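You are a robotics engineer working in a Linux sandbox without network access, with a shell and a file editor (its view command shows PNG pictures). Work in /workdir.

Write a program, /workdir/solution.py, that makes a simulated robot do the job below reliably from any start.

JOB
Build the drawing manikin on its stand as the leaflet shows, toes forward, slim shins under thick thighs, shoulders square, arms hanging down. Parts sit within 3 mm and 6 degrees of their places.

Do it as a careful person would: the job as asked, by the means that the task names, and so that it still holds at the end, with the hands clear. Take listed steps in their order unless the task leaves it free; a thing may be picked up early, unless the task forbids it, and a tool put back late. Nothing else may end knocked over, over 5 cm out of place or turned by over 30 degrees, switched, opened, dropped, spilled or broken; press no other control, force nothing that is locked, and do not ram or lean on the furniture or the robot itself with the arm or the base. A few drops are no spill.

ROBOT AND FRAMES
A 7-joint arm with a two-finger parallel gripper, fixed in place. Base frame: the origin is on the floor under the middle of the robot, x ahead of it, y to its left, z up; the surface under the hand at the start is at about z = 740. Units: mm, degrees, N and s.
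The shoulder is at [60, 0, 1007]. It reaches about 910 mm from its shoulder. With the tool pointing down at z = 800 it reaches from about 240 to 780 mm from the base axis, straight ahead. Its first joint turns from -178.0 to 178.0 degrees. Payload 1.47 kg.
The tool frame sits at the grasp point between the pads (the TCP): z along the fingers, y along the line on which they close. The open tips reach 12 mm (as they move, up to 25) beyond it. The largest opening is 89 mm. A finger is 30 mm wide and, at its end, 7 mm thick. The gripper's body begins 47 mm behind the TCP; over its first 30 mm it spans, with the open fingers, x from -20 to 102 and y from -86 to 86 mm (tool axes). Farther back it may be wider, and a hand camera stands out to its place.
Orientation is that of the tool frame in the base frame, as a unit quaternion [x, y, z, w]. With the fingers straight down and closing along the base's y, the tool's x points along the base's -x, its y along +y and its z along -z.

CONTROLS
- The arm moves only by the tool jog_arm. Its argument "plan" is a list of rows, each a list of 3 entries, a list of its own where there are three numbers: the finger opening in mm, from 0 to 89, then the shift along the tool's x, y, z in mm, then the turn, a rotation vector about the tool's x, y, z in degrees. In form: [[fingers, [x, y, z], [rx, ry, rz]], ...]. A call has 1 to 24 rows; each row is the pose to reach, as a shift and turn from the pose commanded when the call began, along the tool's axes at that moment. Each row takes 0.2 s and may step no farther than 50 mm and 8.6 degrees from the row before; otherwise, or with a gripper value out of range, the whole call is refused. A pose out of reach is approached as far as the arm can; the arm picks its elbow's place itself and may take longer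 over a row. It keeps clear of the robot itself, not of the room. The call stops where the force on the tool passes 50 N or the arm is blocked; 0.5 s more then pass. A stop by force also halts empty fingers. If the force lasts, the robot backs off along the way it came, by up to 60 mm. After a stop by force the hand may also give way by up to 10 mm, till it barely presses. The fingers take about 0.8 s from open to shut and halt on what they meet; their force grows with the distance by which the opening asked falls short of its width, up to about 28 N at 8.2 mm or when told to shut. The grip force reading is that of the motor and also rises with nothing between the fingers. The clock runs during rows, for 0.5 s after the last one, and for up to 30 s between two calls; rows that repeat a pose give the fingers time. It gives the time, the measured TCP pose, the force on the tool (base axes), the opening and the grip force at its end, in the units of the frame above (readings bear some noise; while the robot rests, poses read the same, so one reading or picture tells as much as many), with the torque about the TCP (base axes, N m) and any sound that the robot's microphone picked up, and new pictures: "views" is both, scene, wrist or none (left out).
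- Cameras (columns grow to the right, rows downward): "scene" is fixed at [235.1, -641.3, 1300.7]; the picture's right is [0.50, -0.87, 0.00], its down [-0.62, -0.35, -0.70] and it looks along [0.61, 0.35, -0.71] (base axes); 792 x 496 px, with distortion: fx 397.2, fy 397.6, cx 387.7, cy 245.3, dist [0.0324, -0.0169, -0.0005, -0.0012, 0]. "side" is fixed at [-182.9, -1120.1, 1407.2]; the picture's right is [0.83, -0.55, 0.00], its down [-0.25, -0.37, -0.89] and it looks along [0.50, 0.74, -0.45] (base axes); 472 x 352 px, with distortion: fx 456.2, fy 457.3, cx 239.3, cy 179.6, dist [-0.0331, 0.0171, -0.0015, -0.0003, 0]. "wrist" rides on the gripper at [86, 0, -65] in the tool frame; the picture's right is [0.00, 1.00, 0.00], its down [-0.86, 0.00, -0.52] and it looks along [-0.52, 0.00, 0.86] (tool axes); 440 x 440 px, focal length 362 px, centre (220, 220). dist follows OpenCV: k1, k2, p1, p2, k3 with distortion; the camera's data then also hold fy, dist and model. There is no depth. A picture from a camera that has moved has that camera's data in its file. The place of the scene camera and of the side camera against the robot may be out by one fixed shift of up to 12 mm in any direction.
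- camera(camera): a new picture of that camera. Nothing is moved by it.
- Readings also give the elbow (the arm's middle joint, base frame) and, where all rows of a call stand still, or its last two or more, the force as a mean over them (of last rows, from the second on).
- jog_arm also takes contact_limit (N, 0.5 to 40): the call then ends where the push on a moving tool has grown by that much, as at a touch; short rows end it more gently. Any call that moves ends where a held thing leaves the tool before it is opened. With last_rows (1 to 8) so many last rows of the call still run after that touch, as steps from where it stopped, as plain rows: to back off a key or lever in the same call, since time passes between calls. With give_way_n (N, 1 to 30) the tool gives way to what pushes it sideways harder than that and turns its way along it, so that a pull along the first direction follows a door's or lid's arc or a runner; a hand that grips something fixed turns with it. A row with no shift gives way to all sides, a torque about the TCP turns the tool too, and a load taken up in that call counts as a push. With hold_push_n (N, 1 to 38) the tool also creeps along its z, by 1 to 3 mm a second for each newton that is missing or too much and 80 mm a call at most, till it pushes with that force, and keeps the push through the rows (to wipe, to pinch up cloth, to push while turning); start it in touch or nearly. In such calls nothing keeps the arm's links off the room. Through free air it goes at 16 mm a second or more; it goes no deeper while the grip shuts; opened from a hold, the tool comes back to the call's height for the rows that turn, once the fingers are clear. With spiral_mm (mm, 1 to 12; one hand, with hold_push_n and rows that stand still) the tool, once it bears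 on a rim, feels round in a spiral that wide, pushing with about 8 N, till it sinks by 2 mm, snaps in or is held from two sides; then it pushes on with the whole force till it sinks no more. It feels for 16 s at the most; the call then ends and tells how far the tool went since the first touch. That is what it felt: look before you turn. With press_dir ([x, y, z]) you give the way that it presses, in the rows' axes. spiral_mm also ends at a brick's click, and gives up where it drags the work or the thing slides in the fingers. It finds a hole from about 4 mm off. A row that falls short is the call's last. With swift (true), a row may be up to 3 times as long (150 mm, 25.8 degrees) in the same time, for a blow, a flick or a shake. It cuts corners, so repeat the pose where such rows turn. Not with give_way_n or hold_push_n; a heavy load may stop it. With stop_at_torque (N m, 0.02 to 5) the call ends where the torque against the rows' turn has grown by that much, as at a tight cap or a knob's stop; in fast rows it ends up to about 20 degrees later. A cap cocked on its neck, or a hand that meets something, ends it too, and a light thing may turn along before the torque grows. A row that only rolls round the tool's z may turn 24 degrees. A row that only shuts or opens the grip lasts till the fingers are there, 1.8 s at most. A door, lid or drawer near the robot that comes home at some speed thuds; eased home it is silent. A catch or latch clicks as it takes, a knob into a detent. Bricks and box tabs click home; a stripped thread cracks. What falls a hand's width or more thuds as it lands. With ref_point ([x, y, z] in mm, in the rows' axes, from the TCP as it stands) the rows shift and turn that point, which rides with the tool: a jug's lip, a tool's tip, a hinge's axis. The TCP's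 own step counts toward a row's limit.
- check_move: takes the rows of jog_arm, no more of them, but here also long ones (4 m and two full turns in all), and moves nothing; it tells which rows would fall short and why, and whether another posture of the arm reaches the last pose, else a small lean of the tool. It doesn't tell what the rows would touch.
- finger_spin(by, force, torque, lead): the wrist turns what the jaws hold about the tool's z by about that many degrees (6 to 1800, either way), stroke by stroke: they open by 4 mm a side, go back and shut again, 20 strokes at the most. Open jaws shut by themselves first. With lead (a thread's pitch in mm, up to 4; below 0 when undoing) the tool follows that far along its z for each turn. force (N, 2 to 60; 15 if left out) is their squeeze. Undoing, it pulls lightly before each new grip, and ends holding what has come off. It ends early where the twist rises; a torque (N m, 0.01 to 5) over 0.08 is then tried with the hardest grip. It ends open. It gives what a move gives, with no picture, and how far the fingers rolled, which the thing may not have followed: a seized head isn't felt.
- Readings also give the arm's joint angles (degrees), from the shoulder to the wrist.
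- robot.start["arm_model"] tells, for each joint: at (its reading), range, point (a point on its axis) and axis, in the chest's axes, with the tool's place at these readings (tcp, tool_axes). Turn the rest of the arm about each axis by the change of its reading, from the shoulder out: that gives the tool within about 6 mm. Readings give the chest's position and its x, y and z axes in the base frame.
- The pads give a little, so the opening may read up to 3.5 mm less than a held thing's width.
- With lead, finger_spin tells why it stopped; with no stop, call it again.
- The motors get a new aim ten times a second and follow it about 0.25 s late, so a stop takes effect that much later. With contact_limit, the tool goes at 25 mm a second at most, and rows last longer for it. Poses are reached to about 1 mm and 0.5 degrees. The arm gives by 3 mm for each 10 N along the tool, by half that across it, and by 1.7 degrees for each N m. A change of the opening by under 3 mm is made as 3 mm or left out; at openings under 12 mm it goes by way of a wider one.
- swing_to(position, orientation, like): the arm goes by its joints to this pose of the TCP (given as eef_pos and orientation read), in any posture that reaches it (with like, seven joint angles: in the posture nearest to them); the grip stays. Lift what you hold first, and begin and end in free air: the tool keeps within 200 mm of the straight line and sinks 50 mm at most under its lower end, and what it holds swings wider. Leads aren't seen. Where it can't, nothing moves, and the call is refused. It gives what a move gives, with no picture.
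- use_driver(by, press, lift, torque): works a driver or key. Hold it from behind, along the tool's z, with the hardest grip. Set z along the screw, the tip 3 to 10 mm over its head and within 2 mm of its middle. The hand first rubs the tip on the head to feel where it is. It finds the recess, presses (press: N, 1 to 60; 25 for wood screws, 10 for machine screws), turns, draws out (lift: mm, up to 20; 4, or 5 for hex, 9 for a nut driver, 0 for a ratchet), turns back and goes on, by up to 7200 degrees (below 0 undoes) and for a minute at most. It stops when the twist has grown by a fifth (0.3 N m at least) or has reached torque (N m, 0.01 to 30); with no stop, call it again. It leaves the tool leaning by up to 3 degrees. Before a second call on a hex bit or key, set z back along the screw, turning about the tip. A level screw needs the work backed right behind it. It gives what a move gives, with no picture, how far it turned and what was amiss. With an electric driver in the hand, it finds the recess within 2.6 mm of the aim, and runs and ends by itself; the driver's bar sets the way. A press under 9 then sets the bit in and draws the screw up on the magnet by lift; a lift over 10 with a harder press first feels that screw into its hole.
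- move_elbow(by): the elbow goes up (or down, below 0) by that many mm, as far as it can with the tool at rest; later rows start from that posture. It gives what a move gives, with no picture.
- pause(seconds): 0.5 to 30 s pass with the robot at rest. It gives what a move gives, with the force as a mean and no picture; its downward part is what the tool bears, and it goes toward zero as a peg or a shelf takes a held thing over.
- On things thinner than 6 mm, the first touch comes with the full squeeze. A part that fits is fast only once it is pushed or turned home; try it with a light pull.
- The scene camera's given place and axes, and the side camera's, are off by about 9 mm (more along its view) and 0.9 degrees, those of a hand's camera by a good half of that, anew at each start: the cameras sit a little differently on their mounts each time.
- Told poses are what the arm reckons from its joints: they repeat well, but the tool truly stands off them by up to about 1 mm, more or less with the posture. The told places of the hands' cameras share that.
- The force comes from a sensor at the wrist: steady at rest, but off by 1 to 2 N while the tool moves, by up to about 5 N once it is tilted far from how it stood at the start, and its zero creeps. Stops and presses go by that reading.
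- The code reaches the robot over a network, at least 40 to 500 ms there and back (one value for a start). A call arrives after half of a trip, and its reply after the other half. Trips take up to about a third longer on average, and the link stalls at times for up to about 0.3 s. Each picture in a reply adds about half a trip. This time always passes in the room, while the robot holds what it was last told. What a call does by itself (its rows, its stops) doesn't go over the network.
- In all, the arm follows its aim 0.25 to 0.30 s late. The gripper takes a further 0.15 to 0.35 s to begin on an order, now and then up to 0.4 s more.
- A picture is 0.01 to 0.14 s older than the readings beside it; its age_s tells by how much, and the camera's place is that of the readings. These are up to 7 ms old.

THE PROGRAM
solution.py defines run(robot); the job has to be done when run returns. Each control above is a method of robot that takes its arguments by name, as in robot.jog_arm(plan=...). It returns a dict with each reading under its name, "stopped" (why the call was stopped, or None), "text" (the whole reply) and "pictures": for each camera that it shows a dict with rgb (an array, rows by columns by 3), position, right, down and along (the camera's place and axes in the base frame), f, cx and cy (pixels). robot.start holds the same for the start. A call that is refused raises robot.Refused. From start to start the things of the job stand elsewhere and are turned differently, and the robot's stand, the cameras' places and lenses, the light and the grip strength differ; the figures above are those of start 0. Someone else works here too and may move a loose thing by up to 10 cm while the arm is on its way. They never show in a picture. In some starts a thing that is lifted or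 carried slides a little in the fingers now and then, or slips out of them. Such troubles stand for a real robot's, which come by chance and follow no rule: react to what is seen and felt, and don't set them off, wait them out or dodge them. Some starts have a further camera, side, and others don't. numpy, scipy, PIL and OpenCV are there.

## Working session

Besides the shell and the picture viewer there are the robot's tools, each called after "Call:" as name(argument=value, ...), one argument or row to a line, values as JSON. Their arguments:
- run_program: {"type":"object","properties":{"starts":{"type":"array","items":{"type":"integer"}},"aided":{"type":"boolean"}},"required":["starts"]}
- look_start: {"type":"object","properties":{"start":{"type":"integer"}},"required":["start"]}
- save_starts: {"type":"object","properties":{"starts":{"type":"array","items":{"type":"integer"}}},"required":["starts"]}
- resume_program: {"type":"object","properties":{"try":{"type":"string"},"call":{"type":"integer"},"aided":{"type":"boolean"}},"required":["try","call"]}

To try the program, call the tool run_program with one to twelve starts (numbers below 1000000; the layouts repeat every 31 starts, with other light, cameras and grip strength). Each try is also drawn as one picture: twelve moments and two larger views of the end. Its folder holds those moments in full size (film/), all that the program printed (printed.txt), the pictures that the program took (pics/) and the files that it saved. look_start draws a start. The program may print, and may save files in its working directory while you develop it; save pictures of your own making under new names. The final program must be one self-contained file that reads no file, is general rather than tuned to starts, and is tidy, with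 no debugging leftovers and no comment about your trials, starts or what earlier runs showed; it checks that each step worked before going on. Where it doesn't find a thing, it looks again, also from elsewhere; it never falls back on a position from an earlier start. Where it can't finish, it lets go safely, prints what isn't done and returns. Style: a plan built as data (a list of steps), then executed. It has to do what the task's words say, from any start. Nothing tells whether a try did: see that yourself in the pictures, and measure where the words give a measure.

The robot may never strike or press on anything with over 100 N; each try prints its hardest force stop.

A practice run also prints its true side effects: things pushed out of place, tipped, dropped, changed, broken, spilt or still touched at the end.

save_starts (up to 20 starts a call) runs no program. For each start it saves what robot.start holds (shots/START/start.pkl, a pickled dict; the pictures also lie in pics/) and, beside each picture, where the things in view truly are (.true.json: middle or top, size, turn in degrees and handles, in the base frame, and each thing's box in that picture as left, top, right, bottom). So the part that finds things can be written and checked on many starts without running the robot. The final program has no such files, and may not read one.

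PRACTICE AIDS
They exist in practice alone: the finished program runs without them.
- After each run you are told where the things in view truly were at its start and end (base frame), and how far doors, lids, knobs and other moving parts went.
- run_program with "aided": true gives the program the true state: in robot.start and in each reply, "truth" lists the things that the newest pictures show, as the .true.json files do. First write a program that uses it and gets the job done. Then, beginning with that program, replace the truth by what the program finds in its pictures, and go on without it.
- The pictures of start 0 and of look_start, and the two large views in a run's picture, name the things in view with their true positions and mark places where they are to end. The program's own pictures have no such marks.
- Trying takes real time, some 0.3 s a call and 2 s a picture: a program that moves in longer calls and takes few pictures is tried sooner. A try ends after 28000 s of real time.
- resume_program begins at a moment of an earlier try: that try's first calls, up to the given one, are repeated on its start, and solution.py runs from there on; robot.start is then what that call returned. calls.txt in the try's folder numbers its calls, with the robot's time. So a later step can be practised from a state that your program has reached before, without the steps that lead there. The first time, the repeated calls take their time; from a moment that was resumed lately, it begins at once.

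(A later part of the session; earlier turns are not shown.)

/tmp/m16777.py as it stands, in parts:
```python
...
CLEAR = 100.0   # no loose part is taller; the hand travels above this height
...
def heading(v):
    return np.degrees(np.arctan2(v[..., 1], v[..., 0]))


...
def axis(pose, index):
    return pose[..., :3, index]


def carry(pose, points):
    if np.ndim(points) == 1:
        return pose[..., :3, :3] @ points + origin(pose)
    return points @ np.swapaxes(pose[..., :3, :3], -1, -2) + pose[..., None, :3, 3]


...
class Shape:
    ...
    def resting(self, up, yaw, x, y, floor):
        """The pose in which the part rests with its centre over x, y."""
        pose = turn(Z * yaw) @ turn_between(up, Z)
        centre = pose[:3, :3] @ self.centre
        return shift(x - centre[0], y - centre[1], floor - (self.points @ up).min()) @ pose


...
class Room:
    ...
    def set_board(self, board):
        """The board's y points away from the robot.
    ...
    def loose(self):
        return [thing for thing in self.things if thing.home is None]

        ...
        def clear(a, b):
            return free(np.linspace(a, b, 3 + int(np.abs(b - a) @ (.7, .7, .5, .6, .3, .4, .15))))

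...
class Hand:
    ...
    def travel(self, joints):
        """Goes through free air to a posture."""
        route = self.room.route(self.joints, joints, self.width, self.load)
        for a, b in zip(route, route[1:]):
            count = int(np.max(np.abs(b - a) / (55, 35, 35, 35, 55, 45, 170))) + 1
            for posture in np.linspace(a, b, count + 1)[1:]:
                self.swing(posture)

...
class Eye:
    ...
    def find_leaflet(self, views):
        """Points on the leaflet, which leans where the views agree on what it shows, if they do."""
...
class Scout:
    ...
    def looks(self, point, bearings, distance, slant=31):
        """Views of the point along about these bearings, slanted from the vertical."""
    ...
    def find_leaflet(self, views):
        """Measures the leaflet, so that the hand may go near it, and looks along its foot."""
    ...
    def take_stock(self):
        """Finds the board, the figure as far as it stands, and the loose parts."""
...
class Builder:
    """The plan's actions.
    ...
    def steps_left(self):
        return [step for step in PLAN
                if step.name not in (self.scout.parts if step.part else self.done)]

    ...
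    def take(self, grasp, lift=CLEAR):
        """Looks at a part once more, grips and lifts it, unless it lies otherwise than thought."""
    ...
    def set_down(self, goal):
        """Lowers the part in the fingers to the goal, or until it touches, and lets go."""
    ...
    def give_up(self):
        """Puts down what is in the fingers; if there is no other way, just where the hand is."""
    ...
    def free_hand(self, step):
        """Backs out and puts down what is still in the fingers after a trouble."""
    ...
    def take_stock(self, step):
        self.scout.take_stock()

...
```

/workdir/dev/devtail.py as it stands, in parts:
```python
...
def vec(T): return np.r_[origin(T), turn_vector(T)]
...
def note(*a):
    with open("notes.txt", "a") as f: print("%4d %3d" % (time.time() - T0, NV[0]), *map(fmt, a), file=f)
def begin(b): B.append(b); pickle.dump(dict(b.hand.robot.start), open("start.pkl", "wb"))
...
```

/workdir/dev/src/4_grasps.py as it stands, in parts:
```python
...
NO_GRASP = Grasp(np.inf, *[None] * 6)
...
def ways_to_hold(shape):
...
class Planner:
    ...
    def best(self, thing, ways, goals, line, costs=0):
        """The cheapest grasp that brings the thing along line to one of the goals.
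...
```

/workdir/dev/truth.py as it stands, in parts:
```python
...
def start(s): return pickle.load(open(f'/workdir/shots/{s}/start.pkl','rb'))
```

```bash
cd /workdir/runs/055_start163; cut -c1-260 notes.txt | tail -60; cat stops.txt 2>/dev/null
```

```text
 650  40 plain foot [500.89  38.78 760.43] [-1.   -0.04 -0.  ] 0.88 0.99
 651  40 stock [ 1.37 -0.18 -8.44 -0.13  0.5  -0.16] [391.79 302.78 749.  ] [349.97 383.73 749.    -0.    -0.    32.35] () (stand left foot)
 711  41 take foot 165.00 79 [-21.   -11.5    4.73 155.88  -0.    90.  ] [-0.08  1.04 -0.1 ] 0.99 93.00
 725  41 width 48.10 [ 0.06 -0.05 -0.25]
 745  42 load foot [ 0.94 -0.11  0.04 -0.21 -0.29 -0.86] 0.99 0.68 110.00
 779  43 parked [ 0. -0.  1.] 1.00
 789  44 take foot 40.94 0 [ -0.     9.    27.99 127.28 127.28  -0.  ] [-1.79 -0.57  0.  ] 1.00 72.00
 802  44 width 19.60 [-0.01 -0.32 -0.39]
 821  45 load foot [ 0.  0.  0.  0. -0.  0.] 0.94 0.62 46.00
 829  46 load foot [-0.  0. -0.  0.  0.  0.] 0.85 0.00 17.00
 835  47 load foot [ 0.21 -0.17  0.18 -0.32 -0.48 -0.36] 0.94 0.62 43.00
 835  47 sight 3 ((stand [ 0.  0.  0.  0. -0.  0.] 0.97 995.00))
 835  47 TROUBLE the foot sits badly in the fingers
 835  47 STEP free hand
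 844  48 load foot [ 0.2  -0.17  0.18 -0.35 -0.48 -0.35] 0.94 0.62 43.00
 878  48 STEP overview
 965  62 filled left foot 0.94
 965  62 filled right foot 0.03
 965  62 filled left shin 0.17
 965  62 filled right shin 0.11
 986  62 plain thigh [516.98 301.76 787.92] [ 0. -0.  1.] 1.06 1.00
 986  62 plain chest [376.06 219.19 781.78] [-0.  0.  1.] 1.06 1.00
 986  62 plain arm [674.67  32.24 760.84] [ 0.26 -0.97  0.03] 1.05 1.00
 986  62 plain hips [227.85 245.03 763.43] [ 0.   -0.01  1.  ] 1.05 1.00
 986  62 plain foot [256.38 588.53 757.21] [-0. -0.  1.] 1.05 0.99
 986  62 plain arm [121.18 588.28 756.77] [0.37 0.93 0.03] 1.03 1.00
 986  62 plain shin [ 77.36 431.56 783.97] [ 0. -0.  1.] 1.01 0.98
 986  62 plain waist ball [149.23 537.8  759.03] [-0.  0.  1.] 1.01 0.97
 986  62 plain thigh [342.92 562.23 788.22] [ 0. -0.  1.] 1.01 0.97
 986  62 plain shin [391.21  57.91 774.98] [0. 0. 1.] 0.99 0.96
 986  62 plain head [453.22 177.28 778.64] [0. 0. 1.] 0.99 0.99
 987  62 stock [ 1.37 -0.18 -8.44 -0.13  0.5  -0.16] [391.79 302.78 749.  ] [349.98 383.87 749.    -0.    -0.    31.37] () (stand left foot)
 987  62 STEP stand
 987  62 STEP upright
 987  62 STEP right foot
1027  63 take foot 41.67 0 [ -0.     9.    27.99 127.28 127.28  -0.  ] [-2.14  1.01  0.  ] 1.00 73.00
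1038  63 width 19.60 [ 0.19 -0.25  0.01]
1056  64 load foot [-0.  0.  0.  0.  0. -0.] 0.97 0.62 48.00
1062  65 load foot [-0.2  -0.11  0.1   0.02 -0.11 -0.13] 0.80 0.38 21.00
1067  66 load foot [-0.06 -0.06  0.13 -0.39 -0.13 -0.71] 0.91 0.62 42.00
1068  66 sight 3 ((stand [ 0.  0.  0.  0. -0. -0.] 0.96 980.00))
1068  66 pins [-0.  0. 30.] 0.00
1080  66 peck [0. 0.] [ 0.14  0.11 -2.37]
1091  66 peck [0. 0.] [-0.09 -0.16 -1.07]
1102  66 peck [1.5 0. ] [1.4  0.01 0.43]
1112  66 peck [-1.5  0. ] [-0.8   0.03 -0.77]
1122  66 peck [0.75 1.3 ] [0.75 1.09 0.63]
1131  66 peck [-0.75 -1.3 ] [-1.49 -0.96 -0.97]
1140  66 peck [-0.75  1.3 ] [-1.03  1.21  0.43]
1150  66 peck [ 0.75 -1.3 ] [ 0.   -1.37 -1.37]
1161  67 load foot [-0.22 -0.08  0.15  0.06 -0.1  -0.34] 0.97 0.62 48.00
1166  68 load foot [-0.3  -0.14  0.09  0.03 -0.11 -0.08] 0.85 0.38 23.00
1171  69 load foot [-0.19 -0.06  0.15 -0.44 -0.1  -0.81] 0.97 0.62 45.00
1172  69 sight 3 ((stand [0. 0. 0. 0. 0. 0.] 0.95 958.00))
1172  69 pins [-0.  0. 30.] 0.00
1182  69 peck [0. 0.] [ 0.53  0.45 -1.89]
1193  69 peck [0. 0.] [-0.42 -0.22 -6.89]
1209  69 seat 4 [-0.75 -0.54 -0.57 -0.11  0.36  0.09]
1209  69 seated [-0.75 -0.54 -0.57 -0.11  0.36  0.09]
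1218  70 after right foot [-0.42 -0.27  0.18  0.2   0.55 -0.17] (0.50 0.61) 0.94 54.00
 362  22 [376. 379. 827.] 20.7 [0.1 0.  0.1] stopped in row 9: the force on the tool changed by as much as was asked; the commanded pose now lies on the row's line, as far along as the tool got
 376  22 [377. 380. 827.] 20.7 [ 0.4 -0.2  0.3] stopped in row 6: the force on the tool changed by as much as was asked; the commanded pose now lies on the row's line, as far along as the tool got
 389  22 [376. 382. 828.] 20.7 [ 0.2 -0.3  0.1] stopped in row 4: the force on the tool changed by as much as was asked; the commanded pose now lies on the row's line, as far along as the tool got
 420  22 [376. 379. 798.] 20.7 [0.2 0.1 0.4] stopped in row 21: the force on the tool changed by as much as was asked; the commanded pose now lies on the row's line, as far along as the tool got
 768  42 [236. 600. 779.] 48.1 [ 0.2 -0.2  0.9] stopped in row 16: the force on the tool changed by as much as was asked; the commanded pose now lies on the row's line, as far along as the tool got
 871  48 [269. 605. 777.] 19.1 [ 0.  -0.5  0.7] stopped in row 16: the force on the tool changed by as much as was asked; the commanded pose now lies on the row's line, as far along as the tool got
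1080  66 [328. 382. 825.] 19.6 [ 0.4 -0.5  0.5] stopped in row 9: the force on the tool changed by as much as was asked; the commanded pose now lies on the row's line, as far along as the tool got
1091  66 [328. 381. 825.] 19.6 [ 0.5 -0.2  0. ] stopped in row 10: the force on the tool changed by as much as was asked; the commanded pose now lies on the row's line, as far along as the tool got
1102  66 [329. 380. 826.] 19.6 [ 0.3 -0.3  0.4] stopped in row 7: the force on the tool changed by as much as was asked; the commanded pose now lies on the row's line, as far along as the tool got
1112  66 [328. 382. 825.] 19.6 [ 0.6 -0.6  0.3] stopped in row 8: the force on the tool changed by as much as was asked; the commanded pose now lies on the row's line, as far along as the tool got
1122  66 [330. 381. 826.] 19.6 [ 0.5 -0.4  0.3] stopped in row 6: the force on the tool changed by as much as was asked; the commanded pose now lies on the row's line, as far along as the tool got
1131  66 [327. 382. 825.] 19.6 [ 0.6 -0.1  0.1] stopped in row 7: the force on the tool changed by as much as was asked; the commanded pose now lies on the row's line, as far along as the tool got
1140  66 [329. 382. 826.] 19.6 [0.1 0.  0.1] stopped in row 7: the force on the tool changed by as much as was asked; the commanded pose now lies on the row's line, as far along as the tool got
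1150  66 [327. 380. 824.] 19.6 [ 0.5 -0.2  0.3] stopped in row 8: the force on the tool changed by as much as was asked; the commanded pose now lies on the row's line, as far along as the tool got
1182  69 [327. 381. 825.] 19.6 [ 0.4 -0.2  0.4] stopped in row 9: the force on the tool changed by as much as was asked; the commanded pose now lies on the row's line, as far along as the tool got
1209  69 [326. 380. 797.] 19.6 [ 0.3 -0.2  0.4] stopped in row 23: the force on the tool changed by as much as was asked; the commanded pose now lies on the row's line, as far along as the tool got
```

View /workdir/runs/055_start163/film.png

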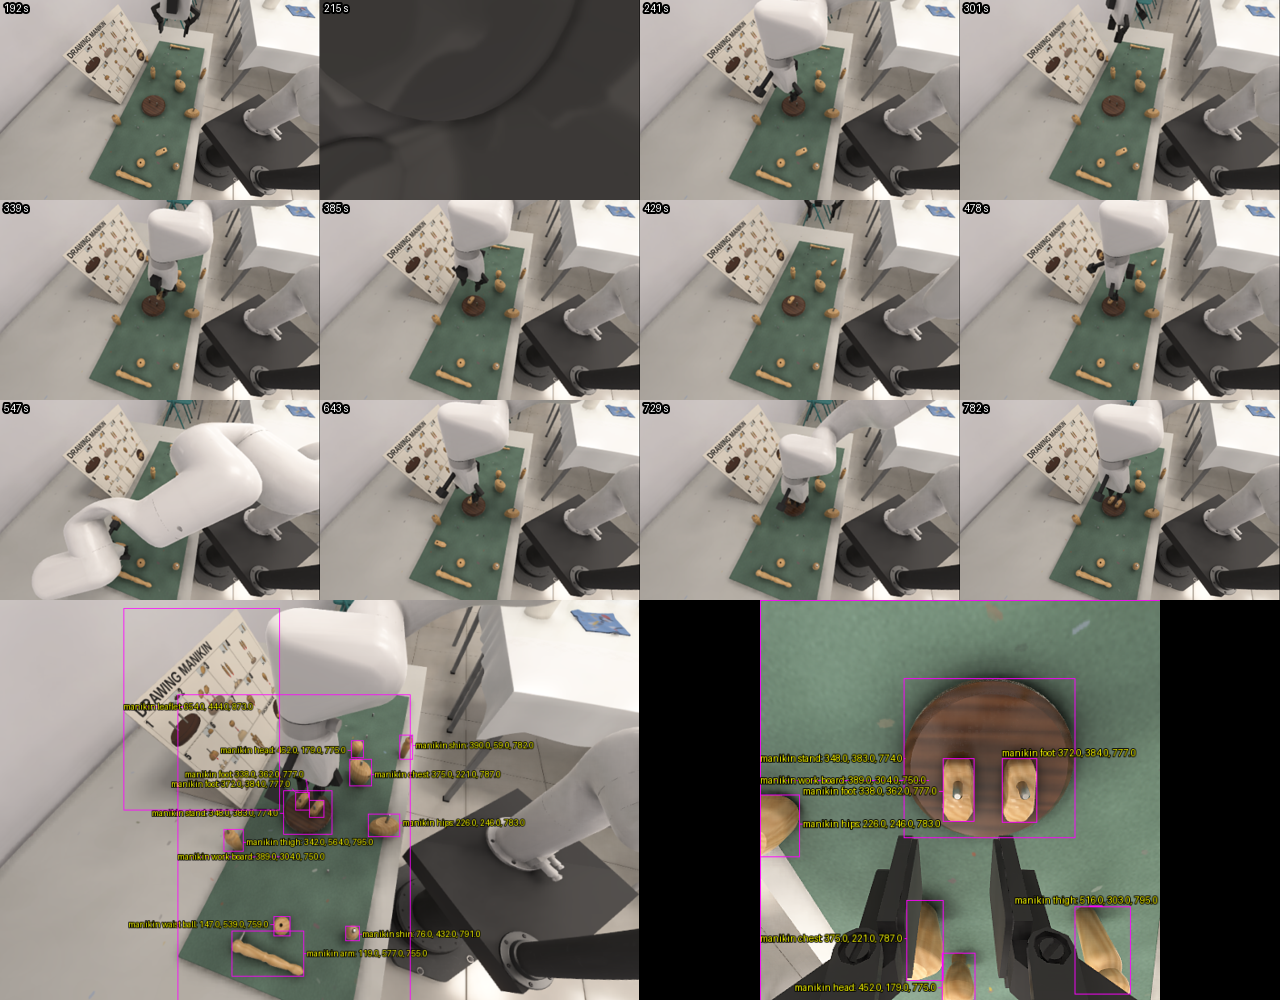

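```bash
cd /workdir/runs/055_start163; cut -c1-260 notes.txt | grep -v " plain \| filled " | head -70; cat printed.txt; sed -n 1,400p calls.txt | cut -c1-150 | sed -n '140,215p'
```

```text
   2   0 STEP free hand
   4   0 STEP overview
 241  18 leaflet [  0.  186.   -9.    0.    0.   -0.8] 0.72 [-211 -118]
 244  18 stock [ 1.37 -0.18 -8.44 -0.13  0.5  -0.16] [391.79 302.78 749.  ] [350.85 383.88 749.    -0.    -0.    32.37] () (stand)
 244  18 STEP stand
 245  18 turn 0
 245  18 STEP upright
 245  18 STEP left foot
 277  19 take foot 105.36 76.50 [  -0.    -19.     29.18 -127.28  127.28    0.  ] [-1.64  0.84  0.  ] 1.00 81.00
 294  19 width 20.70 [0.51 0.03 0.12]
 324  20 load foot [ 0.01 -0.13 -0.03 -0.13  0.27  1.76] 0.96 0.60 57.00
 333  21 load foot [ 0.11 -0.23 -0.07  0.07  0.19  1.49] 1.00 0.44 44.00
 342  22 load foot [ 0.07 -0.17 -0.05 -0.02  0.23  1.64] 0.95 0.60 50.00
 343  22 sight 3 ((stand [-0. -0.  0.  0.  0. -0.] 0.96 910.00))
 343  22 pins [-0.  0. 30.] 0.00
 362  22 peck [0. 0.] [ 0.65  0.3  -1.65]
 376  22 peck [0. 0.] [-0.61 -0.42  0.65]
 389  22 peck [1.5 0. ] [ 1.58 -0.56  1.05]
 406  22 peck [-1.5  0. ] [-1.19  0.69 -6.45]
 420  22 seat 4 [-0.66  0.22  0.15  0.01  0.07  0.14]
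 420  22 seated [-0.66  0.22  0.15  0.01  0.07  0.14]
 430  23 after left foot [-0.29 -0.41 -0.06  0.06 -0.37  0.8 ] (0.49 0.88) 1.00 63.00
 430  23 STEP right foot
 459  24 take foot 236.88 79.80 [-25.14  -9.08   1.91  20.77  93.6   19.71] [-0.57  0.45 -0.02] 1.00 72.00
 468  24 width 48.80 [0.29 0.17 0.63]
 494  25 load foot [ 0.  0.  0.  0. -0.  0.] 0.98 0.52 102.00
 523  26 parked [-0. -0.  1.] 0.33
 651  40 stock [ 1.37 -0.18 -8.44 -0.13  0.5  -0.16] [391.79 302.78 749.  ] [349.97 383.73 749.    -0.    -0.    32.35] () (stand left foot)
 711  41 take foot 165.00 79 [-21.   -11.5    4.73 155.88  -0.    90.  ] [-0.08  1.04 -0.1 ] 0.99 93.00
 725  41 width 48.10 [ 0.06 -0.05 -0.25]
 745  42 load foot [ 0.94 -0.11  0.04 -0.21 -0.29 -0.86] 0.99 0.68 110.00
 779  43 parked [ 0. -0.  1.] 1.00
 789  44 take foot 40.94 0 [ -0.     9.    27.99 127.28 127.28  -0.  ] [-1.79 -0.57  0.  ] 1.00 72.00
 802  44 width 19.60 [-0.01 -0.32 -0.39]
 821  45 load foot [ 0.  0.  0.  0. -0.  0.] 0.94 0.62 46.00
 829  46 load foot [-0.  0. -0.  0.  0.  0.] 0.85 0.00 17.00
 835  47 load foot [ 0.21 -0.17  0.18 -0.32 -0.48 -0.36] 0.94 0.62 43.00
 835  47 sight 3 ((stand [ 0.  0.  0.  0. -0.  0.] 0.97 995.00))
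 835  47 TROUBLE the foot sits badly in the fingers
 835  47 STEP free hand
 844  48 load foot [ 0.2  -0.17  0.18 -0.35 -0.48 -0.35] 0.94 0.62 43.00
 878  48 STEP overview
 987  62 stock [ 1.37 -0.18 -8.44 -0.13  0.5  -0.16] [391.79 302.78 749.  ] [349.98 383.87 749.    -0.    -0.    31.37] () (stand left foot)
 987  62 STEP stand
 987  62 STEP upright
 987  62 STEP right foot
1027  63 take foot 41.67 0 [ -0.     9.    27.99 127.28 127.28  -0.  ] [-2.14  1.01  0.  ] 1.00 73.00
1038  63 width 19.60 [ 0.19 -0.25  0.01]
1056  64 load foot [-0.  0.  0.  0.  0. -0.] 0.97 0.62 48.00
1062  65 load foot [-0.2  -0.11  0.1   0.02 -0.11 -0.13] 0.80 0.38 21.00
1067  66 load foot [-0.06 -0.06  0.13 -0.39 -0.13 -0.71] 0.91 0.62 42.00
1068  66 sight 3 ((stand [ 0.  0.  0.  0. -0. -0.] 0.96 980.00))
1068  66 pins [-0.  0. 30.] 0.00
1080  66 peck [0. 0.] [ 0.14  0.11 -2.37]
1091  66 peck [0. 0.] [-0.09 -0.16 -1.07]
1102  66 peck [1.5 0. ] [1.4  0.01 0.43]
1112  66 peck [-1.5  0. ] [-0.8   0.03 -0.77]
1122  66 peck [0.75 1.3 ] [0.75 1.09 0.63]
1131  66 peck [-0.75 -1.3 ] [-1.49 -0.96 -0.97]
1140  66 peck [-0.75  1.3 ] [-1.03  1.21  0.43]
1150  66 peck [ 0.75 -1.3 ] [ 0.   -1.37 -1.37]
1161  67 load foot [-0.22 -0.08  0.15  0.06 -0.1  -0.34] 0.97 0.62 48.00
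1166  68 load foot [-0.3  -0.14  0.09  0.03 -0.11 -0.08] 0.85 0.38 23.00
1171  69 load foot [-0.19 -0.06  0.15 -0.44 -0.1  -0.81] 0.97 0.62 45.00
1172  69 sight 3 ((stand [0. 0. 0. 0. 0. 0.] 0.95 958.00))
1172  69 pins [-0.  0. 30.] 0.00
1182  69 peck [0. 0.] [ 0.53  0.45 -1.89]
1193  69 peck [0. 0.] [-0.42 -0.22 -6.89]
1209  69 seat 4 [-0.75 -0.54 -0.57 -0.11  0.36  0.09]
1209  69 seated [-0.75 -0.54 -0.57 -0.11  0.36  0.09]
right foot: the foot sits badly in the fingers
140 224.5 s swing_to
141 225.6 s pause
142 225.7 s camera
143 227.9 s swing_to
144 229.1 s pause
145 229.2 s camera
146 230.6 s swing_to
147 231.7 s pause
148 231.8 s camera
149 233.2 s swing_to
150 234.5 s swing_to
151 235.6 s pause
152 235.7 s camera
153 238.9 s swing_to
154 240.7 s swing_to
155 241.8 s pause
156 241.9 s camera
157 245.3 s swing_to
158 246.4 s pause
159 246.5 s camera
160 250.2 s swing_to
161 253.7 s swing_to
162 254.8 s pause
163 254.9 s camera
164 257.5 s swing_to
165 258.6 s pause
166 258.7 s camera
167 285.1 s swing_to
168 286.2 s pause
169 286.3 s camera
170 289.9 s swing_to
171 293.4 s swing_to
172 294.5 s pause
173 294.6 s camera
174 298.0 s swing_to
175 301.2 s swing_to
176 302.3 s pause
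177 302.5 s camera
178 306.1 s swing_to
179 309.6 s swing_to
180 310.7 s pause
181 310.9 s camera
182 321.0 s jog_arm
183 324.8 s swing_to
184 325.9 s pause
185 326.0 s camera
186 327.0 s jog_arm
187 330.9 s jog_arm
188 332.4 s jog_arm
189 334.4 s jog_arm
190 337.7 s swing_to
191 338.9 s swing_to
192 340.0 s pause
193 340.1 s camera
194 341.6 s swing_to
195 342.7 s pause
196 342.8 s camera
197 344.1 s swing_to
198 345.2 s pause
199 345.3 s camera
200 347.0 s jog_arm
201 348.5 s jog_arm
202 350.9 s jog_arm
203 351.7 s jog_arm
204 352.6 s jog_arm
205 354.5 s jog_arm
206 355.3 s jog_arm
207 356.2 s jog_arm
208 357.6 s jog_arm
209 358.5 s jog_arm
210 359.6 s jog_arm
211 362.9 s jog_arm
212 367.6 s jog_arm
213 368.9 s jog_arm
214 371.0 s jog_arm
215 372.9 s jog_arm
```

```bash
cd /workdir/dev; cat build.py | head -60; cat devtail.py | head -60
```

```text
import os,sys,re
src=''.join(open('/workdir/dev/src/'+f).read() for f in sorted(os.listdir('/workdir/dev/src')) if f.endswith('.py'))
if 'final' in sys.argv: src=''.join(l for l in src.splitlines(True) if not l.rstrip().endswith('#D'))
else: src='import os; os.environ["OMP_NUM_THREADS"]=os.environ["OPENBLAS_NUM_THREADS"]="1"\n'*0+src+open('/workdir/dev/devtail.py').read()+(open(sys.argv[1]).read() if len(sys.argv)>1 else '')
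compile(src,'s','exec'); open('/workdir/solution.py','w').write(src); print(len(src.splitlines()),'lines')


import pickle, time, os, sys, traceback
np.set_printoptions(precision=2, suppress=True, linewidth=220)
T0, NV, B = time.time(), [0], []
def vec(T): return np.r_[origin(T), turn_vector(T)]
def fmt(x):
    if isinstance(x, (float, np.floating)): return "%.2f" % x
    if isinstance(x, (list, tuple)): return "(" + " ".join(map(fmt, x)) + ")"
    return str(x)
def note(*a):
    with open("notes.txt", "a") as f: print("%4d %3d" % (time.time() - T0, NV[0]), *map(fmt, a), file=f)
def begin(b): B.append(b); pickle.dump(dict(b.hand.robot.start), open("start.pkl", "wb"))
def log_view(s, reply):
    NV[0] += 1; h, e, r = s.hand, s.eye, s.room
    names = {id(t): n for n, t in s.parts.items()}
    d = dict(gripped=h.gripped, aim=h.aim, opening=h.opening, pic=reply["pictures"]["wrist"], truth=reply.get("truth"), pose=h.pose, joints=h.joints, width=h.width, error=e.error, white=e.white, vividness=e.vividness, board=r.board, studs=r.studs,
             things=[(t.shape.name, t.pose, t.home, names.get(id(t)), bool(h.load and h.load[0] is t)) for t in r.things])
    os.makedirs("v", exist_ok=True); pickle.dump(d, open("v/%03d.pkl" % NV[0], "wb"))
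_read0 = Hand._read
def _read1(self, reply):
    if reply.get("stopped"):
        with open("stops.txt", "a") as f: print("%4d %3d" % (time.time() - T0, NV[0]), np.round(reply["eef_pos"]), reply["gripper_width"], np.round(reply["ft_force"], 1), reply["stopped"], file=f)
    if "sound" in reply.get("text", "").lower() or "thud" in reply.get("text", ""):
        with open("stops.txt", "a") as f: print("%4d %3d" % (time.time() - T0, NV[0]), "SOUND", [l for l in reply["text"].splitlines() if "thud" in l or "sound" in l.lower()], file=f)
    return _read0(self, reply)
Hand._read = _read1
```

```bash
cd /workdir/dev; cat src/3_eye.py
```

```text
# ----------------------------------------------------------------------------- vision

# Things that move together in a fit, and how far (mm, degrees) they may be off along and
# about the axes of the frame.
Guess = namedtuple("Guess", "things frame spread")
Outline = namedtuple("Outline", "places pixels normals materials")

WIDE, NEAR, FINE = (16, 12, 8, 5, 3, 2, 2), (8, 5, 3, 2, 2), (3, 2, 2)  # edge searches, px
STANDING = (8, 8, 1e-3, 1e-3, 1e-3, 3)      # the spread of the stand on the board


def chroma(rgb):
    """Red and blue against green, on a log scale that light and shade leave alone."""
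    logs = np.log(np.maximum(rgb, 0) + 4)
    return logs[..., ::2] - logs[..., 1:2]


def sample(image, pixels, outside=0.0, method=cv2.INTER_LINEAR):
    if not pixels.size:
        return np.zeros(pixels.shape[:-1] + image.shape[2:])
    return cv2.remap(image, pixels.astype(np.float32), None, method, borderValue=(outside,) * 3)


def grown(mask, pixels):
    size = (2 * pixels + 1,) * 2
    return cv2.dilate(mask.astype(np.uint8), cv2.getStructuringElement(cv2.MORPH_ELLIPSE, size)) > 0


class View:
    """A picture and its camera. blocked marks the pixels that the hand covers."""

    def __init__(self, picture):
        self.rgb = picture["rgb"].astype(np.float32)
        self.told = shift(picture["position"])
        axes = np.transpose([picture["right"], picture["down"], picture["along"]])
        self.told[:3, :3] = Rotation.from_matrix(axes).as_matrix()
        self.camera, self.focal = self.told, picture["f"]
        self.middle = np.array([picture["cx"], picture["cy"]]) - 0.5
        self.bend = picture.get("dist", (0, 0))[:2]
        self.chroma = chroma(cv2.blur(self.rgb, (3, 3)))
        self.blocked = np.zeros(self.rgb.shape[:2], bool)

    def project(self, points):
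        local = carry(inv(self.camera), points)
        flat = local[..., :2] / np.maximum(local[..., 2:], 5)
        square = np.minimum((flat ** 2).sum(-1, keepdims=True), 2)
        stretch = 1 + self.bend[0] * square + self.bend[1] * square ** 2
        return flat * stretch * self.focal + self.middle

    def read(self, mask, points):
        """The mask's values at the points; NaN where they are out of sight."""
        values = np.where(self.blocked, np.nan, mask).astype(np.float32)
        return sample(values, self.project(points), np.nan, cv2.INTER_NEAREST)

    def paint(self, pieces):
        mask = np.zeros(self.blocked.shape, np.uint8)
        for points in pieces:
            points = points[carry(inv(self.camera), points)[:, 2] > 5]
            if len(points):
                hull = cv2.convexHull(np.int32(self.project(points) * 16))
                cv2.fillConvexPoly(mask, hull, 1, shift=4)
        return mask

    def silhouette(self, thing, materials=(WOOD, STEEL)):
        if not self.shows(thing.centre(), -250):
            return np.zeros(self.blocked.shape, np.uint8)
        return self.paint(carry(thing.pose, points)
                          for points, material in thing.shape.pieces if material in materials)

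    def detail(self):
        """The fine changes of brightness, away from the hand."""
        fine, broad = (cv2.GaussianBlur(np.log(self.rgb.sum(2) + 30), (0, 0), s) for s in (1.5, 5))
        return np.where(grown(self.blocked, 8), np.nan, np.clip(fine - broad, -0.1, 0.1))

    def shows(self, point, margin=0):
        return (np.abs(self.project(point) - self.middle) < self.middle - margin).all()

    def outline(self, thing, covered):
        """Points along the thing's outline, but for those near the covered pixels."""
        eye = carry(inv(thing.pose), origin(self.camera))
        holes = [(points, HOLE) for points, outward in thing.shape.holes
                 if unit(eye - points[0]) @ outward > 0.25]
        parts, fences = [], []
        for points, material in thing.shape.pieces + holes:
            in_front = material == HOLE or (
                material == STEEL and (points[32] - points[0]) @ (eye - points[0]) > 0)
            points = carry(thing.pose, points)
            if carry(inv(self.camera), points)[:, 2].min() < 20:
                continue
            pixels = self.project(points)
            ring = cv2.convexHull(pixels.astype(np.float32), returnPoints=False)[:, 0]
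            ring = np.append(ring, ring[0])
            sides = np.diff(pixels[ring], axis=0)
            normals = unit(sides[:, ::-1] * (1, -1) + 1e-9)
            ends = np.append(0, np.cumsum(norm(sides, axis=1)))
            steps = np.interp(np.arange(0.3, ends[-1], 3), ends, np.arange(len(ends)))
            side, share = steps.astype(int), steps[:, None] % 1
            places = points[ring[side]] * (1 - share) + points[ring[side + 1]] * share
            labels = np.tile([material, len(parts), in_front], (len(side), 1))
            parts.append(np.hstack([places, normals[side], labels]))
            fences.append((normals, (normals * pixels[ring[:-1]]).sum(1), material))
        table = np.vstack(parts + [np.empty((0, 8))])
        places, outward, (materials, numbers, in_front) = table[:, :3], table[:, 3:5], table.T[5:]
        pixels = self.project(places)
        keep = sample(np.float32(covered | self.blocked), pixels[None], 1)[0] == 0
        keep &= (np.abs(pixels - self.middle) < self.middle - 6).all(1)
        for number, (normals, limits, material) in enumerate(fences):
            asked = keep & (numbers != number) & ((in_front == 0) | (materials == material))
            gaps = [((pixels[asked] + out * outward[asked]) @ normals.T - limits).max(1)
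                    for out in (0.02, 2.5)]
            keep[asked] = np.min(gaps, axis=0) > np.where(materials[asked] < material, 2, 0)
        return Outline(places[keep], pixels[keep], outward[keep], materials[keep])

    def across(self, outline, offsets):
        """The colours at these distances outside the outline."""
        pixels = outline.pixels[:, None] + outline.normals[:, None] * np.array(offsets)[:, None]
        return sample(self.rgb, pixels, method=cv2.INTER_CUBIC)

    def rates(self, outline, frame):
        """How far the outline moves outwards for each mm and degree that the frame moves."""
        local = carry(inv(self.camera), outline.places)
        inward = -(outline.normals * local[:, :2]).sum(1) / local[:, 2]
        push = np.column_stack([outline.normals, inward]) * self.focal / local[:, 2:]
        push = push @ self.camera[:3, :3].T
        twist = np.radians(np.cross(outline.places - origin(frame), push))
        return np.hstack([push @ frame[:3, :3], twist @ frame[:3, :3]])


class Eye:
    """Finds things in the wrist camera's pictures and refines their poses."""

    def __init__(self, hand, start):
        self.hand, self.room = hand, hand.room
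        self.told_mount = inv(hand.pose) @ View(start["pictures"]["wrist"]).told
        self.error = np.eye(4)      # how the camera truly sits against its told place
        self.white, self.vividness = np.zeros(2), 1.0

    def mount(self):
        return self.told_mount @ self.error

    def view(self, picture):
        """A view from the hand as it stands, whose readings are truer than the picture's."""
        view = View(picture)
        view.told, view.width = self.hand.pose @ self.told_mount, self.hand.width
        self.adjust(view)
        return view

    def adjust(self, view):
        """Puts the view's camera where it truly sits, and masks the fingers."""
        view.camera, tool = view.told @ self.error, view.told @ inv(self.told_mount)
        fingers = [corners([box]) * (1.15, side, 1)
                   for box in gripper_boxes(view.width)[:3] for side in (1, -1)]
        view.blocked = grown(view.paint(carry(tool, finger) for finger in fingers), 5)

    # Colours

    def learn_colours(self, views):
        """Takes the table as white and the board's green as the measure of vividness."""
        points = plane(self.room.board, BOARD_SIZE / 2 + 70, 10)
        beyond = self.room.beyond_board(points)
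        seen = np.array([[view.read(view.chroma[..., i], points) for i in (0, 1)]
                         for view in views])
        self.white = np.nanmedian(seen[:, :, beyond > 35], axis=(0, 2))
        green = np.nanmedian(seen[:, :, beyond < -30], axis=(0, 2)) - self.white
        self.vividness = np.clip(-green[0] / 0.23, 0.6, 1.6)

    def likeness(self, colours, material):
        """From 0 to 1, how much the colours (as chroma) are those of the material.

        Wood that mirrors the gripper loses its yellow, and counts half.
        """
        red, blue = np.moveaxis((colours - self.white) / self.vividness, -1, 0)
        if material == WOOD:
            return (np.clip((red + 0.05) / 0.13, 0, 1) * np.clip((0.01 - blue) / 0.32, 0.5, 1)
                    * np.clip((0.18 - blue - 1.3 * red) / 0.14, 0, 1))
        if material == STEEL:
            return np.clip((red + 0.2) / 0.12, 0, 1) * np.clip((0.14 - red) / 0.1, 0, 1)
        return np.clip((red + 0.15) / 0.3, 0, 1)

    def mask(self, view, material):
        least = {WOOD: 0.68, WALNUT: 0.9, STEEL: 0.5}[material]
        alike = self.likeness(view.chroma, material) > least
        if material == WOOD:
            return alike
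        return alike & ~grown(self.mask(view, WOOD), 4 if material == STEEL else 1)

    # Fitting outlines

    def _edges(self, view, outline, reach):
        """How far outside the outline the picture's edge lies; NaN where there is none.

        An edge is the sharpest change of colour that has the material just inside it.
        """
        offsets = np.arange(-reach - 7, reach + 3.1, 0.5)
        colours, rows = view.across(outline, offsets), np.arange(len(outline.pixels))
        tints = np.dstack([chroma(colours), 0.4 * np.log(np.maximum(colours.sum(2), 0) + 30)])
        kinds = outline.materials[:, None]
        inside = np.select([kinds == WOOD, kinds == WALNUT],
                           [self.likeness(tints[..., :2], kind) for kind in (WOOD, WALNUT)],
                           default=-3 * tints[..., 2])
        before = np.max([inside[:, start:start - 20] for start in (0, 3, 6, 9)], axis=0)
        drop = np.where(kinds == STEEL, reach <= 5, before - inside[:, 19:-1])
        sharpness = norm(gaussian_filter1d(tints, 1.5, axis=1, order=1), axis=2)[:, 14:-6]
        nearness = np.exp(-0.5 * (offsets[14:-6] / reach) ** 2)
        best = (sharpness * np.clip(drop, 0, 0.5) * nearness).argmax(1)
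        found = (drop[rows, best] > 0.35) & (sharpness[rows, best] > 0.018)
        window = colours[rows[:, None], best[:, None] + np.arange(8, 21)]
        inner, outer = window[:, 1:3].mean(1), window[:, -3:-1].mean(1)
        step, shade = inner - outer, unit(outer + 1)
        weight = step - 0.8 * (step * shade).sum(1, keepdims=True) * shade
        share = ((window - outer[:, None]) * weight[:, None]).sum(2)
        share /= (step * weight).sum(1, keepdims=True) + 1e-6
        return np.where(found, offsets[best + 14] - 2.25 + share[:, 2:-2].sum(1) / 2, np.nan)

    def _outlines(self, view, things, others):
        """The things' outlines where no other wood meets them; others counts that wood."""
        things = [thing for thing in things if view.shows(thing.centre(), -100)]
        masks = [view.silhouette(thing) for thing in things]
        for thing, own in zip(things, masks):
            outline = view.outline(thing, grown(others + sum(masks) > own, 4))
            if len(outline.pixels):
                yield thing, outline

    def _others(self, view, things):
        skipped = list(things) + ([self.hand.load.thing] if self.hand.load else [])
        return sum((view.silhouette(thing) for thing in self.room.things if thing not in skipped),
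                   np.zeros(view.blocked.shape, np.uint8))

    def fit(self, views, guesses, reaches=NEAR, shake=0.35, calibrate=False):
        """Moves the guessed things so that their outlines meet the edges in the views.

        Each view may be off by shake, and its edges may lie a little inside or outside.
        Sets each thing's match (the share of its outline found), marks (from -1 to 1, how
        well its pins and holes show), missed (how many points were not found) and support
        (the points found less those missed).
        """
        things = list({id(thing): thing for guess in guesses for thing in guess.things}.values())
        others = [self._others(view, things) for view in views]
        spread = np.hstack([np.array([5, 5, 5, 1, 1, 1]) if calibrate else np.full(6, 1e-4)]
                           + [guess.spread for guess in guesses]
                           + [(shake, shake, shake, 0.3)] * len(views))
        total, first_view = np.zeros(len(spread)), 6 + 6 * len(guesses)
        for reach in reaches:
            square, pull = np.diag(spread ** -2.0), -total / spread ** 2
            tally = {thing: np.zeros((2, 2)) for thing in things}
            for number, view in enumerate(views):
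                own = slice(first_view + 4 * number, first_view + 4 * number + 4)
                view.camera = shift(total[own][:3]) @ view.told @ self.error
                for thing, outline in self._outlines(view, things, others[number]):
                    miss = self._edges(view, outline, reach) - total[own][3]
                    is_mark, is_found = outline.materials > WALNUT, np.abs(miss) < 1.3
                    np.add.at(tally[thing], (1 * is_mark, 1 * is_found), 1)
                    rates = np.zeros((len(miss), len(spread)))
                    rates[:, :6] = -view.rates(outline, view.camera)
                    rates[:, own] = 1
                    rates[:, own][:, :3] = -view.rates(outline, np.eye(4))[:, :3]
                    for index, guess in enumerate(guesses, 1):
                        if thing in guess.things:
                            rates[:, 6 * index:6 * index + 6] = view.rates(outline, guess.frame)
                    weights = np.nan_to_num(1 / (1 + (miss / (0.3 * reach)) ** 2))
                    square += rates.T * weights @ rates
                    pull += rates.T * weights @ np.nan_to_num(miss)
            change = np.linalg.solve(square, pull)
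            total += change
            self.error = self.error @ motion(change[:6])
            for index, guess in enumerate(guesses, 1):
                for thing in guess.things:
                    thing.pose = about(guess.frame, motion(change[6 * index:][:6])) @ thing.pose
        for view in views:
            view.camera = view.told @ self.error
        for thing, (body, marks) in tally.items():
            thing.match = body[1] / max(body.sum(), 20)
            thing.marks = (marks[1] - marks[0]) / (marks.sum() + 10)
            thing.missed, thing.support = body[0] + marks[0], (body + marks) @ (-1, 1)

    def search(self, views, things, frame, changes):
        """Makes that one of the changes, given in the frame, with which the outlines show most.

        Where the views hardly tell, the smaller turn wins.
        """
        poses = [thing.pose for thing in things]
        others = [self._others(view, things) for view in views]

        def contrast(change):
            total = -min(0.03 * norm(turn_vector(change)), 1.5)
            for thing, pose in zip(things, poses):
                thing.pose = about(frame, change) @ pose
            for view, wood in zip(views, others):
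                for _, outline in self._outlines(view, things, wood):
                    inner, outer = view.across(outline, (-2, 2)).transpose(1, 0, 2)
                    steps = norm(inner - outer, axis=1) / norm(inner + outer + 30, axis=1)
                    total += (np.minimum(steps, 0.25) - 0.06)[outline.materials != WALNUT].sum()
            return total

        contrast(max(changes, key=contrast))

    def filled(self, views, thing):
        """The share of the thing's body that the views show as wood; NaN if they hardly show it."""
        points = carry(thing.pose, thing.shape.core)
        seen = np.array([view.read(self.mask(view, WOOD), points[None]) for view in views])
        return np.nanmean(seen) if np.isfinite(seen).sum() > 30 else np.nan

    def stray_wood(self, view, point, radius):
        """Whether wood that belongs to no known thing shows on the floor round the point."""
        known = grown(self._others(view, []) + view.paint([self.room.leaflet])
                      + view.silhouette(self.room.stand, [WALNUT]), 9)
        stray = ~grown(~self.mask(view, WOOD) | known, 2)
        return np.nansum(view.read(stray, plane(shift(point), (radius, radius), 3))) > 12

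    # Finding things

    def find_board(self, views, centre, half_size, spacing, yaws):
        """The board's pose: where a rectangle of its size covers the most green, if any."""
        votes = 0
        for view in views:
            light = view.rgb.sum(2)
            white = np.median(view.chroma[light >= np.quantile(light, 0.9)], 0)
            red, blue = (view.chroma - white).T
            green = ((red < -0.11) & (blue < 0.03)).T & (light > 60)
            votes += np.nan_to_num(view.read(green * 1.5 - 0.5, plane(centre, half_size, spacing)))
        options = []
        for yaw in yaws:
            points = plane(centre @ turn(Z * yaw), half_size, spacing)
            cells = (carry(inv(centre), points)[..., 1::-1] + half_size[::-1]) / spacing
            size = tuple(int(side // spacing) // 2 * 2 + 1 for side in BOARD_SIZE[::-1])
            cover = cv2.boxFilter(sample(votes, cells), -1, size, borderType=cv2.BORDER_CONSTANT)
            options.append((cover.max(), yaw, points.reshape(-1, 3)[cover.argmax()]))
        cover, yaw, point = max(options, key=lambda option: option[0])
        if cover < 0.2:
            return None
        board = shift(point) @ turn(Z * (heading(axis(centre, 0)) + yaw))
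        return board @ turn(Z * (0 if axis(board, 1) @ point > 0 else 180))

    def find_leaflet(self, views):
        """Points on the leaflet, which leans where the views agree on what it shows, if they do."""
        details, slope, half = [view.detail() for view in views], turn(X * LEAFLET_SLOPE), 340

        def agreement(foot):
            points = plane(foot @ slope @ shift(0, 110, 0), (half, 100), 3)
            seen = np.array([view.read(detail, points) for view, detail in zip(views, details)])
            other = np.roll(seen, 1, 0)
            return np.nansum(seen * other, (0, 2)) / (np.nansum(seen ** 2 + other ** 2) / 2 + 1e-6)

        foot = self.room.board @ shift(0, 210, -BOARD_THICKNESS)
        for steps in (np.arange(-40, 41, 4), np.arange(-4, 4.1, 1)):
            feet = foot @ shifts(Y, steps)[:, None] @ turns(Z, 0.4 * steps)
            foot = max(feet.reshape(-1, 4, 4), key=lambda foot: agreement(foot).sum())
        covered = np.convolve(agreement(foot), np.ones(LEAFLET_WIDTH // 3), "valid")
        note("leaflet", vec(inv(self.room.board) @ foot), covered.max(), 3 * np.flatnonzero(covered > 0.97 * covered.max())[[0, -1]] - half)  #D
        if covered.max() < 0.45:
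            return None
        left = 3 * np.flatnonzero(covered > 0.98 * covered.max()) - half
        grid = product(range(left[0], left[-1] + LEAFLET_WIDTH, 5),
                       [*range(0, 60, 4), *range(LEAFLET_LENGTH, 60, -15)], [0])
        return carry(foot @ slope, np.array(list(grid)))

    def _solid(self, views, material, points, share):
        """Which of the points that share of the views show in the material; wood hides walnut."""
        masks = [np.where(self.mask(view, WOOD) & (material == WALNUT), np.nan,
                          grown(self.mask(view, material), 1)) for view in views]
        seen = np.array([view.read(mask, points) for view, mask in zip(views, masks)])
        count = np.isfinite(seen).sum(0)
        return (count >= 2) & (np.nansum(seen, 0) > share * count)

    def _patches(self, points, solid, known, gap, least):
        """The connected patches of solid points away from known things, the largest first."""
        if known:
            clouds = KDTree(np.vstack([carry(thing.pose, thing.shape.cloud) for thing in known]))
            solid[solid] = clouds.query(points[solid])[0] > gap
        _, labels, sizes, _ = cv2.connectedComponentsWithStats(np.uint8(solid))
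        sizes = sizes[:, cv2.CC_STAT_AREA]
        return [points[labels == n] for n in 1 + np.argsort(-sizes[1:]) if sizes[n] >= least]

    def footprints(self, views, material, known=(), margin=150):
        """The patches just over the floor that the views agree to show in the material."""
        points = plane(self.room.board, BOARD_SIZE / 2 + margin, 2.5)
        points[..., 2] = 10 + (self.room.floor(points) if material == WOOD else points[..., 2])
        share = 0.75 if material == WOOD else 0.55
        solid = np.any([self._solid(views, material, points + up * Z, share) for up in (-3, 4)], 0)
        return self._patches(points, ~grown(~solid, 1), known, 10, 4)

    def find_studs(self, views):
        """The tops of the small steel studs that stand on the board."""
        points = plane(self.room.board, BOARD_SIZE / 2 - 20, 1.5)
        solid = np.all([self._solid(views, STEEL, points + up * Z, 0.55) for up in (5, 9)], 0)
        patches = self._patches(points, solid, self.room.things, 4, 3)
        tops = [patch.mean(0) + CIRCLE[::4] * 3.5 + 11 * Z for patch in patches if len(patch) < 60]
        return np.reshape(tops, (-1, 3))

    def _nearest(self, views, point):
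        views = [view for view in views if view.shows(point, 10)] or views
        return sorted(views, key=lambda view: norm(origin(view.camera) - point))[:6]

    def identify(self, views, point, shapes):
        """The loose part, resting in one of its ways, that looks most like what is at the point."""
        views = self._nearest(views, point)
        masks = [self.mask(view, WOOD) for view in views]
        options = [list(self._placings(views, masks, point, shape)) for shape in shapes]
        things = []
        for placings in sorted(options, key=lambda placings: -max(p[0] for p in placings))[:5]:
            for _, thing in placings:
                self.fit(views, [self.freedom(thing, len(views))])
                things.append(thing)
            if max(map(self.credit, things)) > 0.88:
                break
        thing = max(things, key=self.credit)
        self.fit_loose(views, thing, FINE)
        return thing

    def identify_askew(self, views, point, shapes):
        """The part that, turned any way, looks most like the unknown wood near the point."""
        views = self._nearest(views, point)
        grid = plane(shift(point), (75, 75), 3).reshape(-1, 1, 3) + np.outer(range(-75, 76, 3), Z)
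        wood = grid[self._solid(views, WOOD, grid, 0.85) & (grid[..., 2] > self.room.floor(grid))]
        wood = wood[KDTree(self.room.obstacles()).query(wood)[0] > 6]
        if len(wood) < 50:
            return None
        tree, things = KDTree(wood), []
        thickest = wood[tree.query_ball_point(wood, 15, return_length=True).argmax()]
        middles = thinned(wood[norm(wood - thickest, axis=1) < 30], 7)
        turned = turn(Rotation.random(400, RANDOM).as_rotvec(degrees=True))
        for shape in shapes:
            poses = shift(middles) @ turned[:, None] @ shift(-shape.centre)
            gaps = np.minimum(tree.query(carry(poses, shape.core[:30]))[0], 9).mean(2)
            for number in np.argsort(gaps.min(1))[:40]:
                things.append(Thing(shape, poses[number, gaps[number].argmin()]))
                for reaches in (WIDE, NEAR):
                    frame = shift(things[-1].centre())
                    self.fit(views, [Guess(things[-1:], frame, (8, 8, 8, 20, 20, 20))], reaches)
        return max(things, key=lambda thing: thing.support)

    def fit_loose(self, views, thing, reaches=NEAR):
        """Fits a loose thing. An arm may have rolled by any angle, which only its pin shows."""
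        self.fit(views, [self.freedom(thing, len(views))], reaches)
        if thing.is_arm():
            self.search(views, [thing], thing.pose, turns(Z, np.arange(0, 360, 7.5)))
            self.fit(views, [self.freedom(thing, len(views))], FINE)

    def _placings(self, views, masks, point, shape):
        """For each of the shape's rests, where it is best covered by wood, and a score."""
        nudges = plane(np.eye(4), (6, 6), 3).reshape(-1, 1, 3)
        floor = self.room.floor(point)
        for up in shape.rests:
            yaws = (0,) if shape.round and up[2] > 0.9 else range(0, 360, 9)
            poses = np.array([shape.resting(up, yaw, *point[:2], floor) for yaw in yaws])
            cores = carry(poses, shape.core)
            low = np.abs(cores[0, :, 2] - floor - 8) < 7
            moves = (point - cores[:, low].mean(1))[:, None, None] * (1, 1, 0) + nudges
            points = (cores[:, None] + moves).reshape(-1, len(shape.core), 3)
            seen = np.array([view.read(mask, points) for view, mask in zip(views, masks)])
            shares = np.nansum(seen, (0, 2)) / np.maximum(np.isfinite(seen).sum((0, 2)), 1)
            shares = shares.reshape(moves.shape[:2])
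            best = shares.max(1).argmax()
            for yaw in {best, (best + len(yaws) // 2) % len(yaws)}:
                pose = shift(moves[yaw, shares[yaw].argmax(), 0]) @ poses[yaw]
                yield shape.volume ** 0.5 * (5 * shares[yaw].max() - 4), Thing(shape, pose)

    def credit(self, thing):
        """A loose thing's match, less if it floats or lies in an unusual way."""
        points = carry(thing.pose, thing.shape.points)
        gap = (points[:, 2] - self.room.floor(points)).min()
        unusual = thing.up()[2] < 0.8 and not thing.is_arm()
        return thing.match + 0.1 * thing.marks - 0.03 * max(abs(gap) - 2, 0) - 0.12 * unusual

    def freedom(self, thing, views):
        """How a loose thing may be off. On the board's edge it may lean, if enough views tell."""
        if thing is self.room.stand:
            return Guess([thing], thing.pose, STANDING)
        points = carry(thing.pose, thing.shape.points)
        beyond = self.room.beyond_board(points[points[:, 2] < points[:, 2].min() + 12])
        lean = 0.1 if thing.up()[2] > 0.999 else 2
        if views > 1 and beyond.max() > -4 and beyond.min() < 4:
            return Guess([thing], shift(thing.centre()), (8, 8, 4, 10, 10, 20))
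        return Guess([thing], shift(thing.centre()), (8, 8, lean / 4, lean, lean, 20))
```

```bash
cd /workdir/dev; cat > tmp/h14.py <<'E'


_run = run
def run(robot):
    b = Builder(robot); begin(b)
    r, h, s, p = b.room, b.hand, b.scout, b.planner
    s.take_stock(); s.find_leaflet([])
    key = int(round(abs(robot.start["eef_pos"][1]) * 10 + abs(robot.start["eef_pos"][0]) * 10))
    rng = np.random.default_rng(key)
    names = [("shin", "waist ball", "head"), ("thigh", "head", "foot"), ("foot", "arm", "shin"), ("waist ball", "thigh", "chest")][key % 4]
    xs = rng.permutation([-140, 0, 140])
    for name, x in zip(names, xs):
        thing = [t for t in r.loose() if t.shape.name == name][0]
        goals, costs = [], []
        rests = [u for u in thing.shape.rests if abs(u[2]) < 0.5]
        for rest, yaw, drop, dx, y in product(rests, (0, 180, 15, -15, 165, 195), (3, 12, 22), (0, 25, -25), (172, 166)):
            spot = carry(r.board, np.array([x + dx, y, 0]))
            pose = thing.shape.resting(rest, 0, 0, 0, 0)
            yaw0 = heading(axis(r.board, 0)) - heading(axis(pose, 1 if name == "foot" else 2)) + yaw
            goals.append(thing.shape.resting(rest, yaw0, *spot[:2], spot[2] + drop))
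            costs.append(3 * drop + abs(dx) / 3 + rng.uniform(0, 15) + 5 * (172 - y))
        g = p.best(thing, ways_to_hold(thing.shape), np.array(goals), CLEAR * Z, np.array(costs))
        note("HARNESS", name, g.cost)
        if g is NO_GRASP: continue
        try:
            b.take(g); h.travel(g.place.laden); b.set_down(g.goal)
            note("HARNESS laid", name, vec(inv(r.board) @ g.goal))
        except Trouble as e:
            note("HARNESS trouble", e); b.free_hand(None)
    s.looks(carry(r.board, np.array([0, 170, 0])), [heading(axis(r.board, 1))], 400)
    note("HARNESS done")
    r.set_board(r.board); s.sweeps = 0
    builder, failures = b, Counter()
    while steps := builder.steps_left():
        step = steps[0]
        note("STEP", step.name)
        try:
            getattr(builder, step.action)(step)
            builder.done.add(step.name)
        except builder.troubles as trouble:
            print(f"{step.name}: {trouble}")
            note("TROUBLE", trouble, *([] if isinstance(trouble, Trouble) else [traceback.format_exc()]))
            builder.done.clear()
            failures[step.name] += 1
            if failures[step.name] == 4:
                builder.give_up(); print("Not done"); return
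    print("built")
E
python build.py tmp/h14.py
```

```text
2297 lines
```

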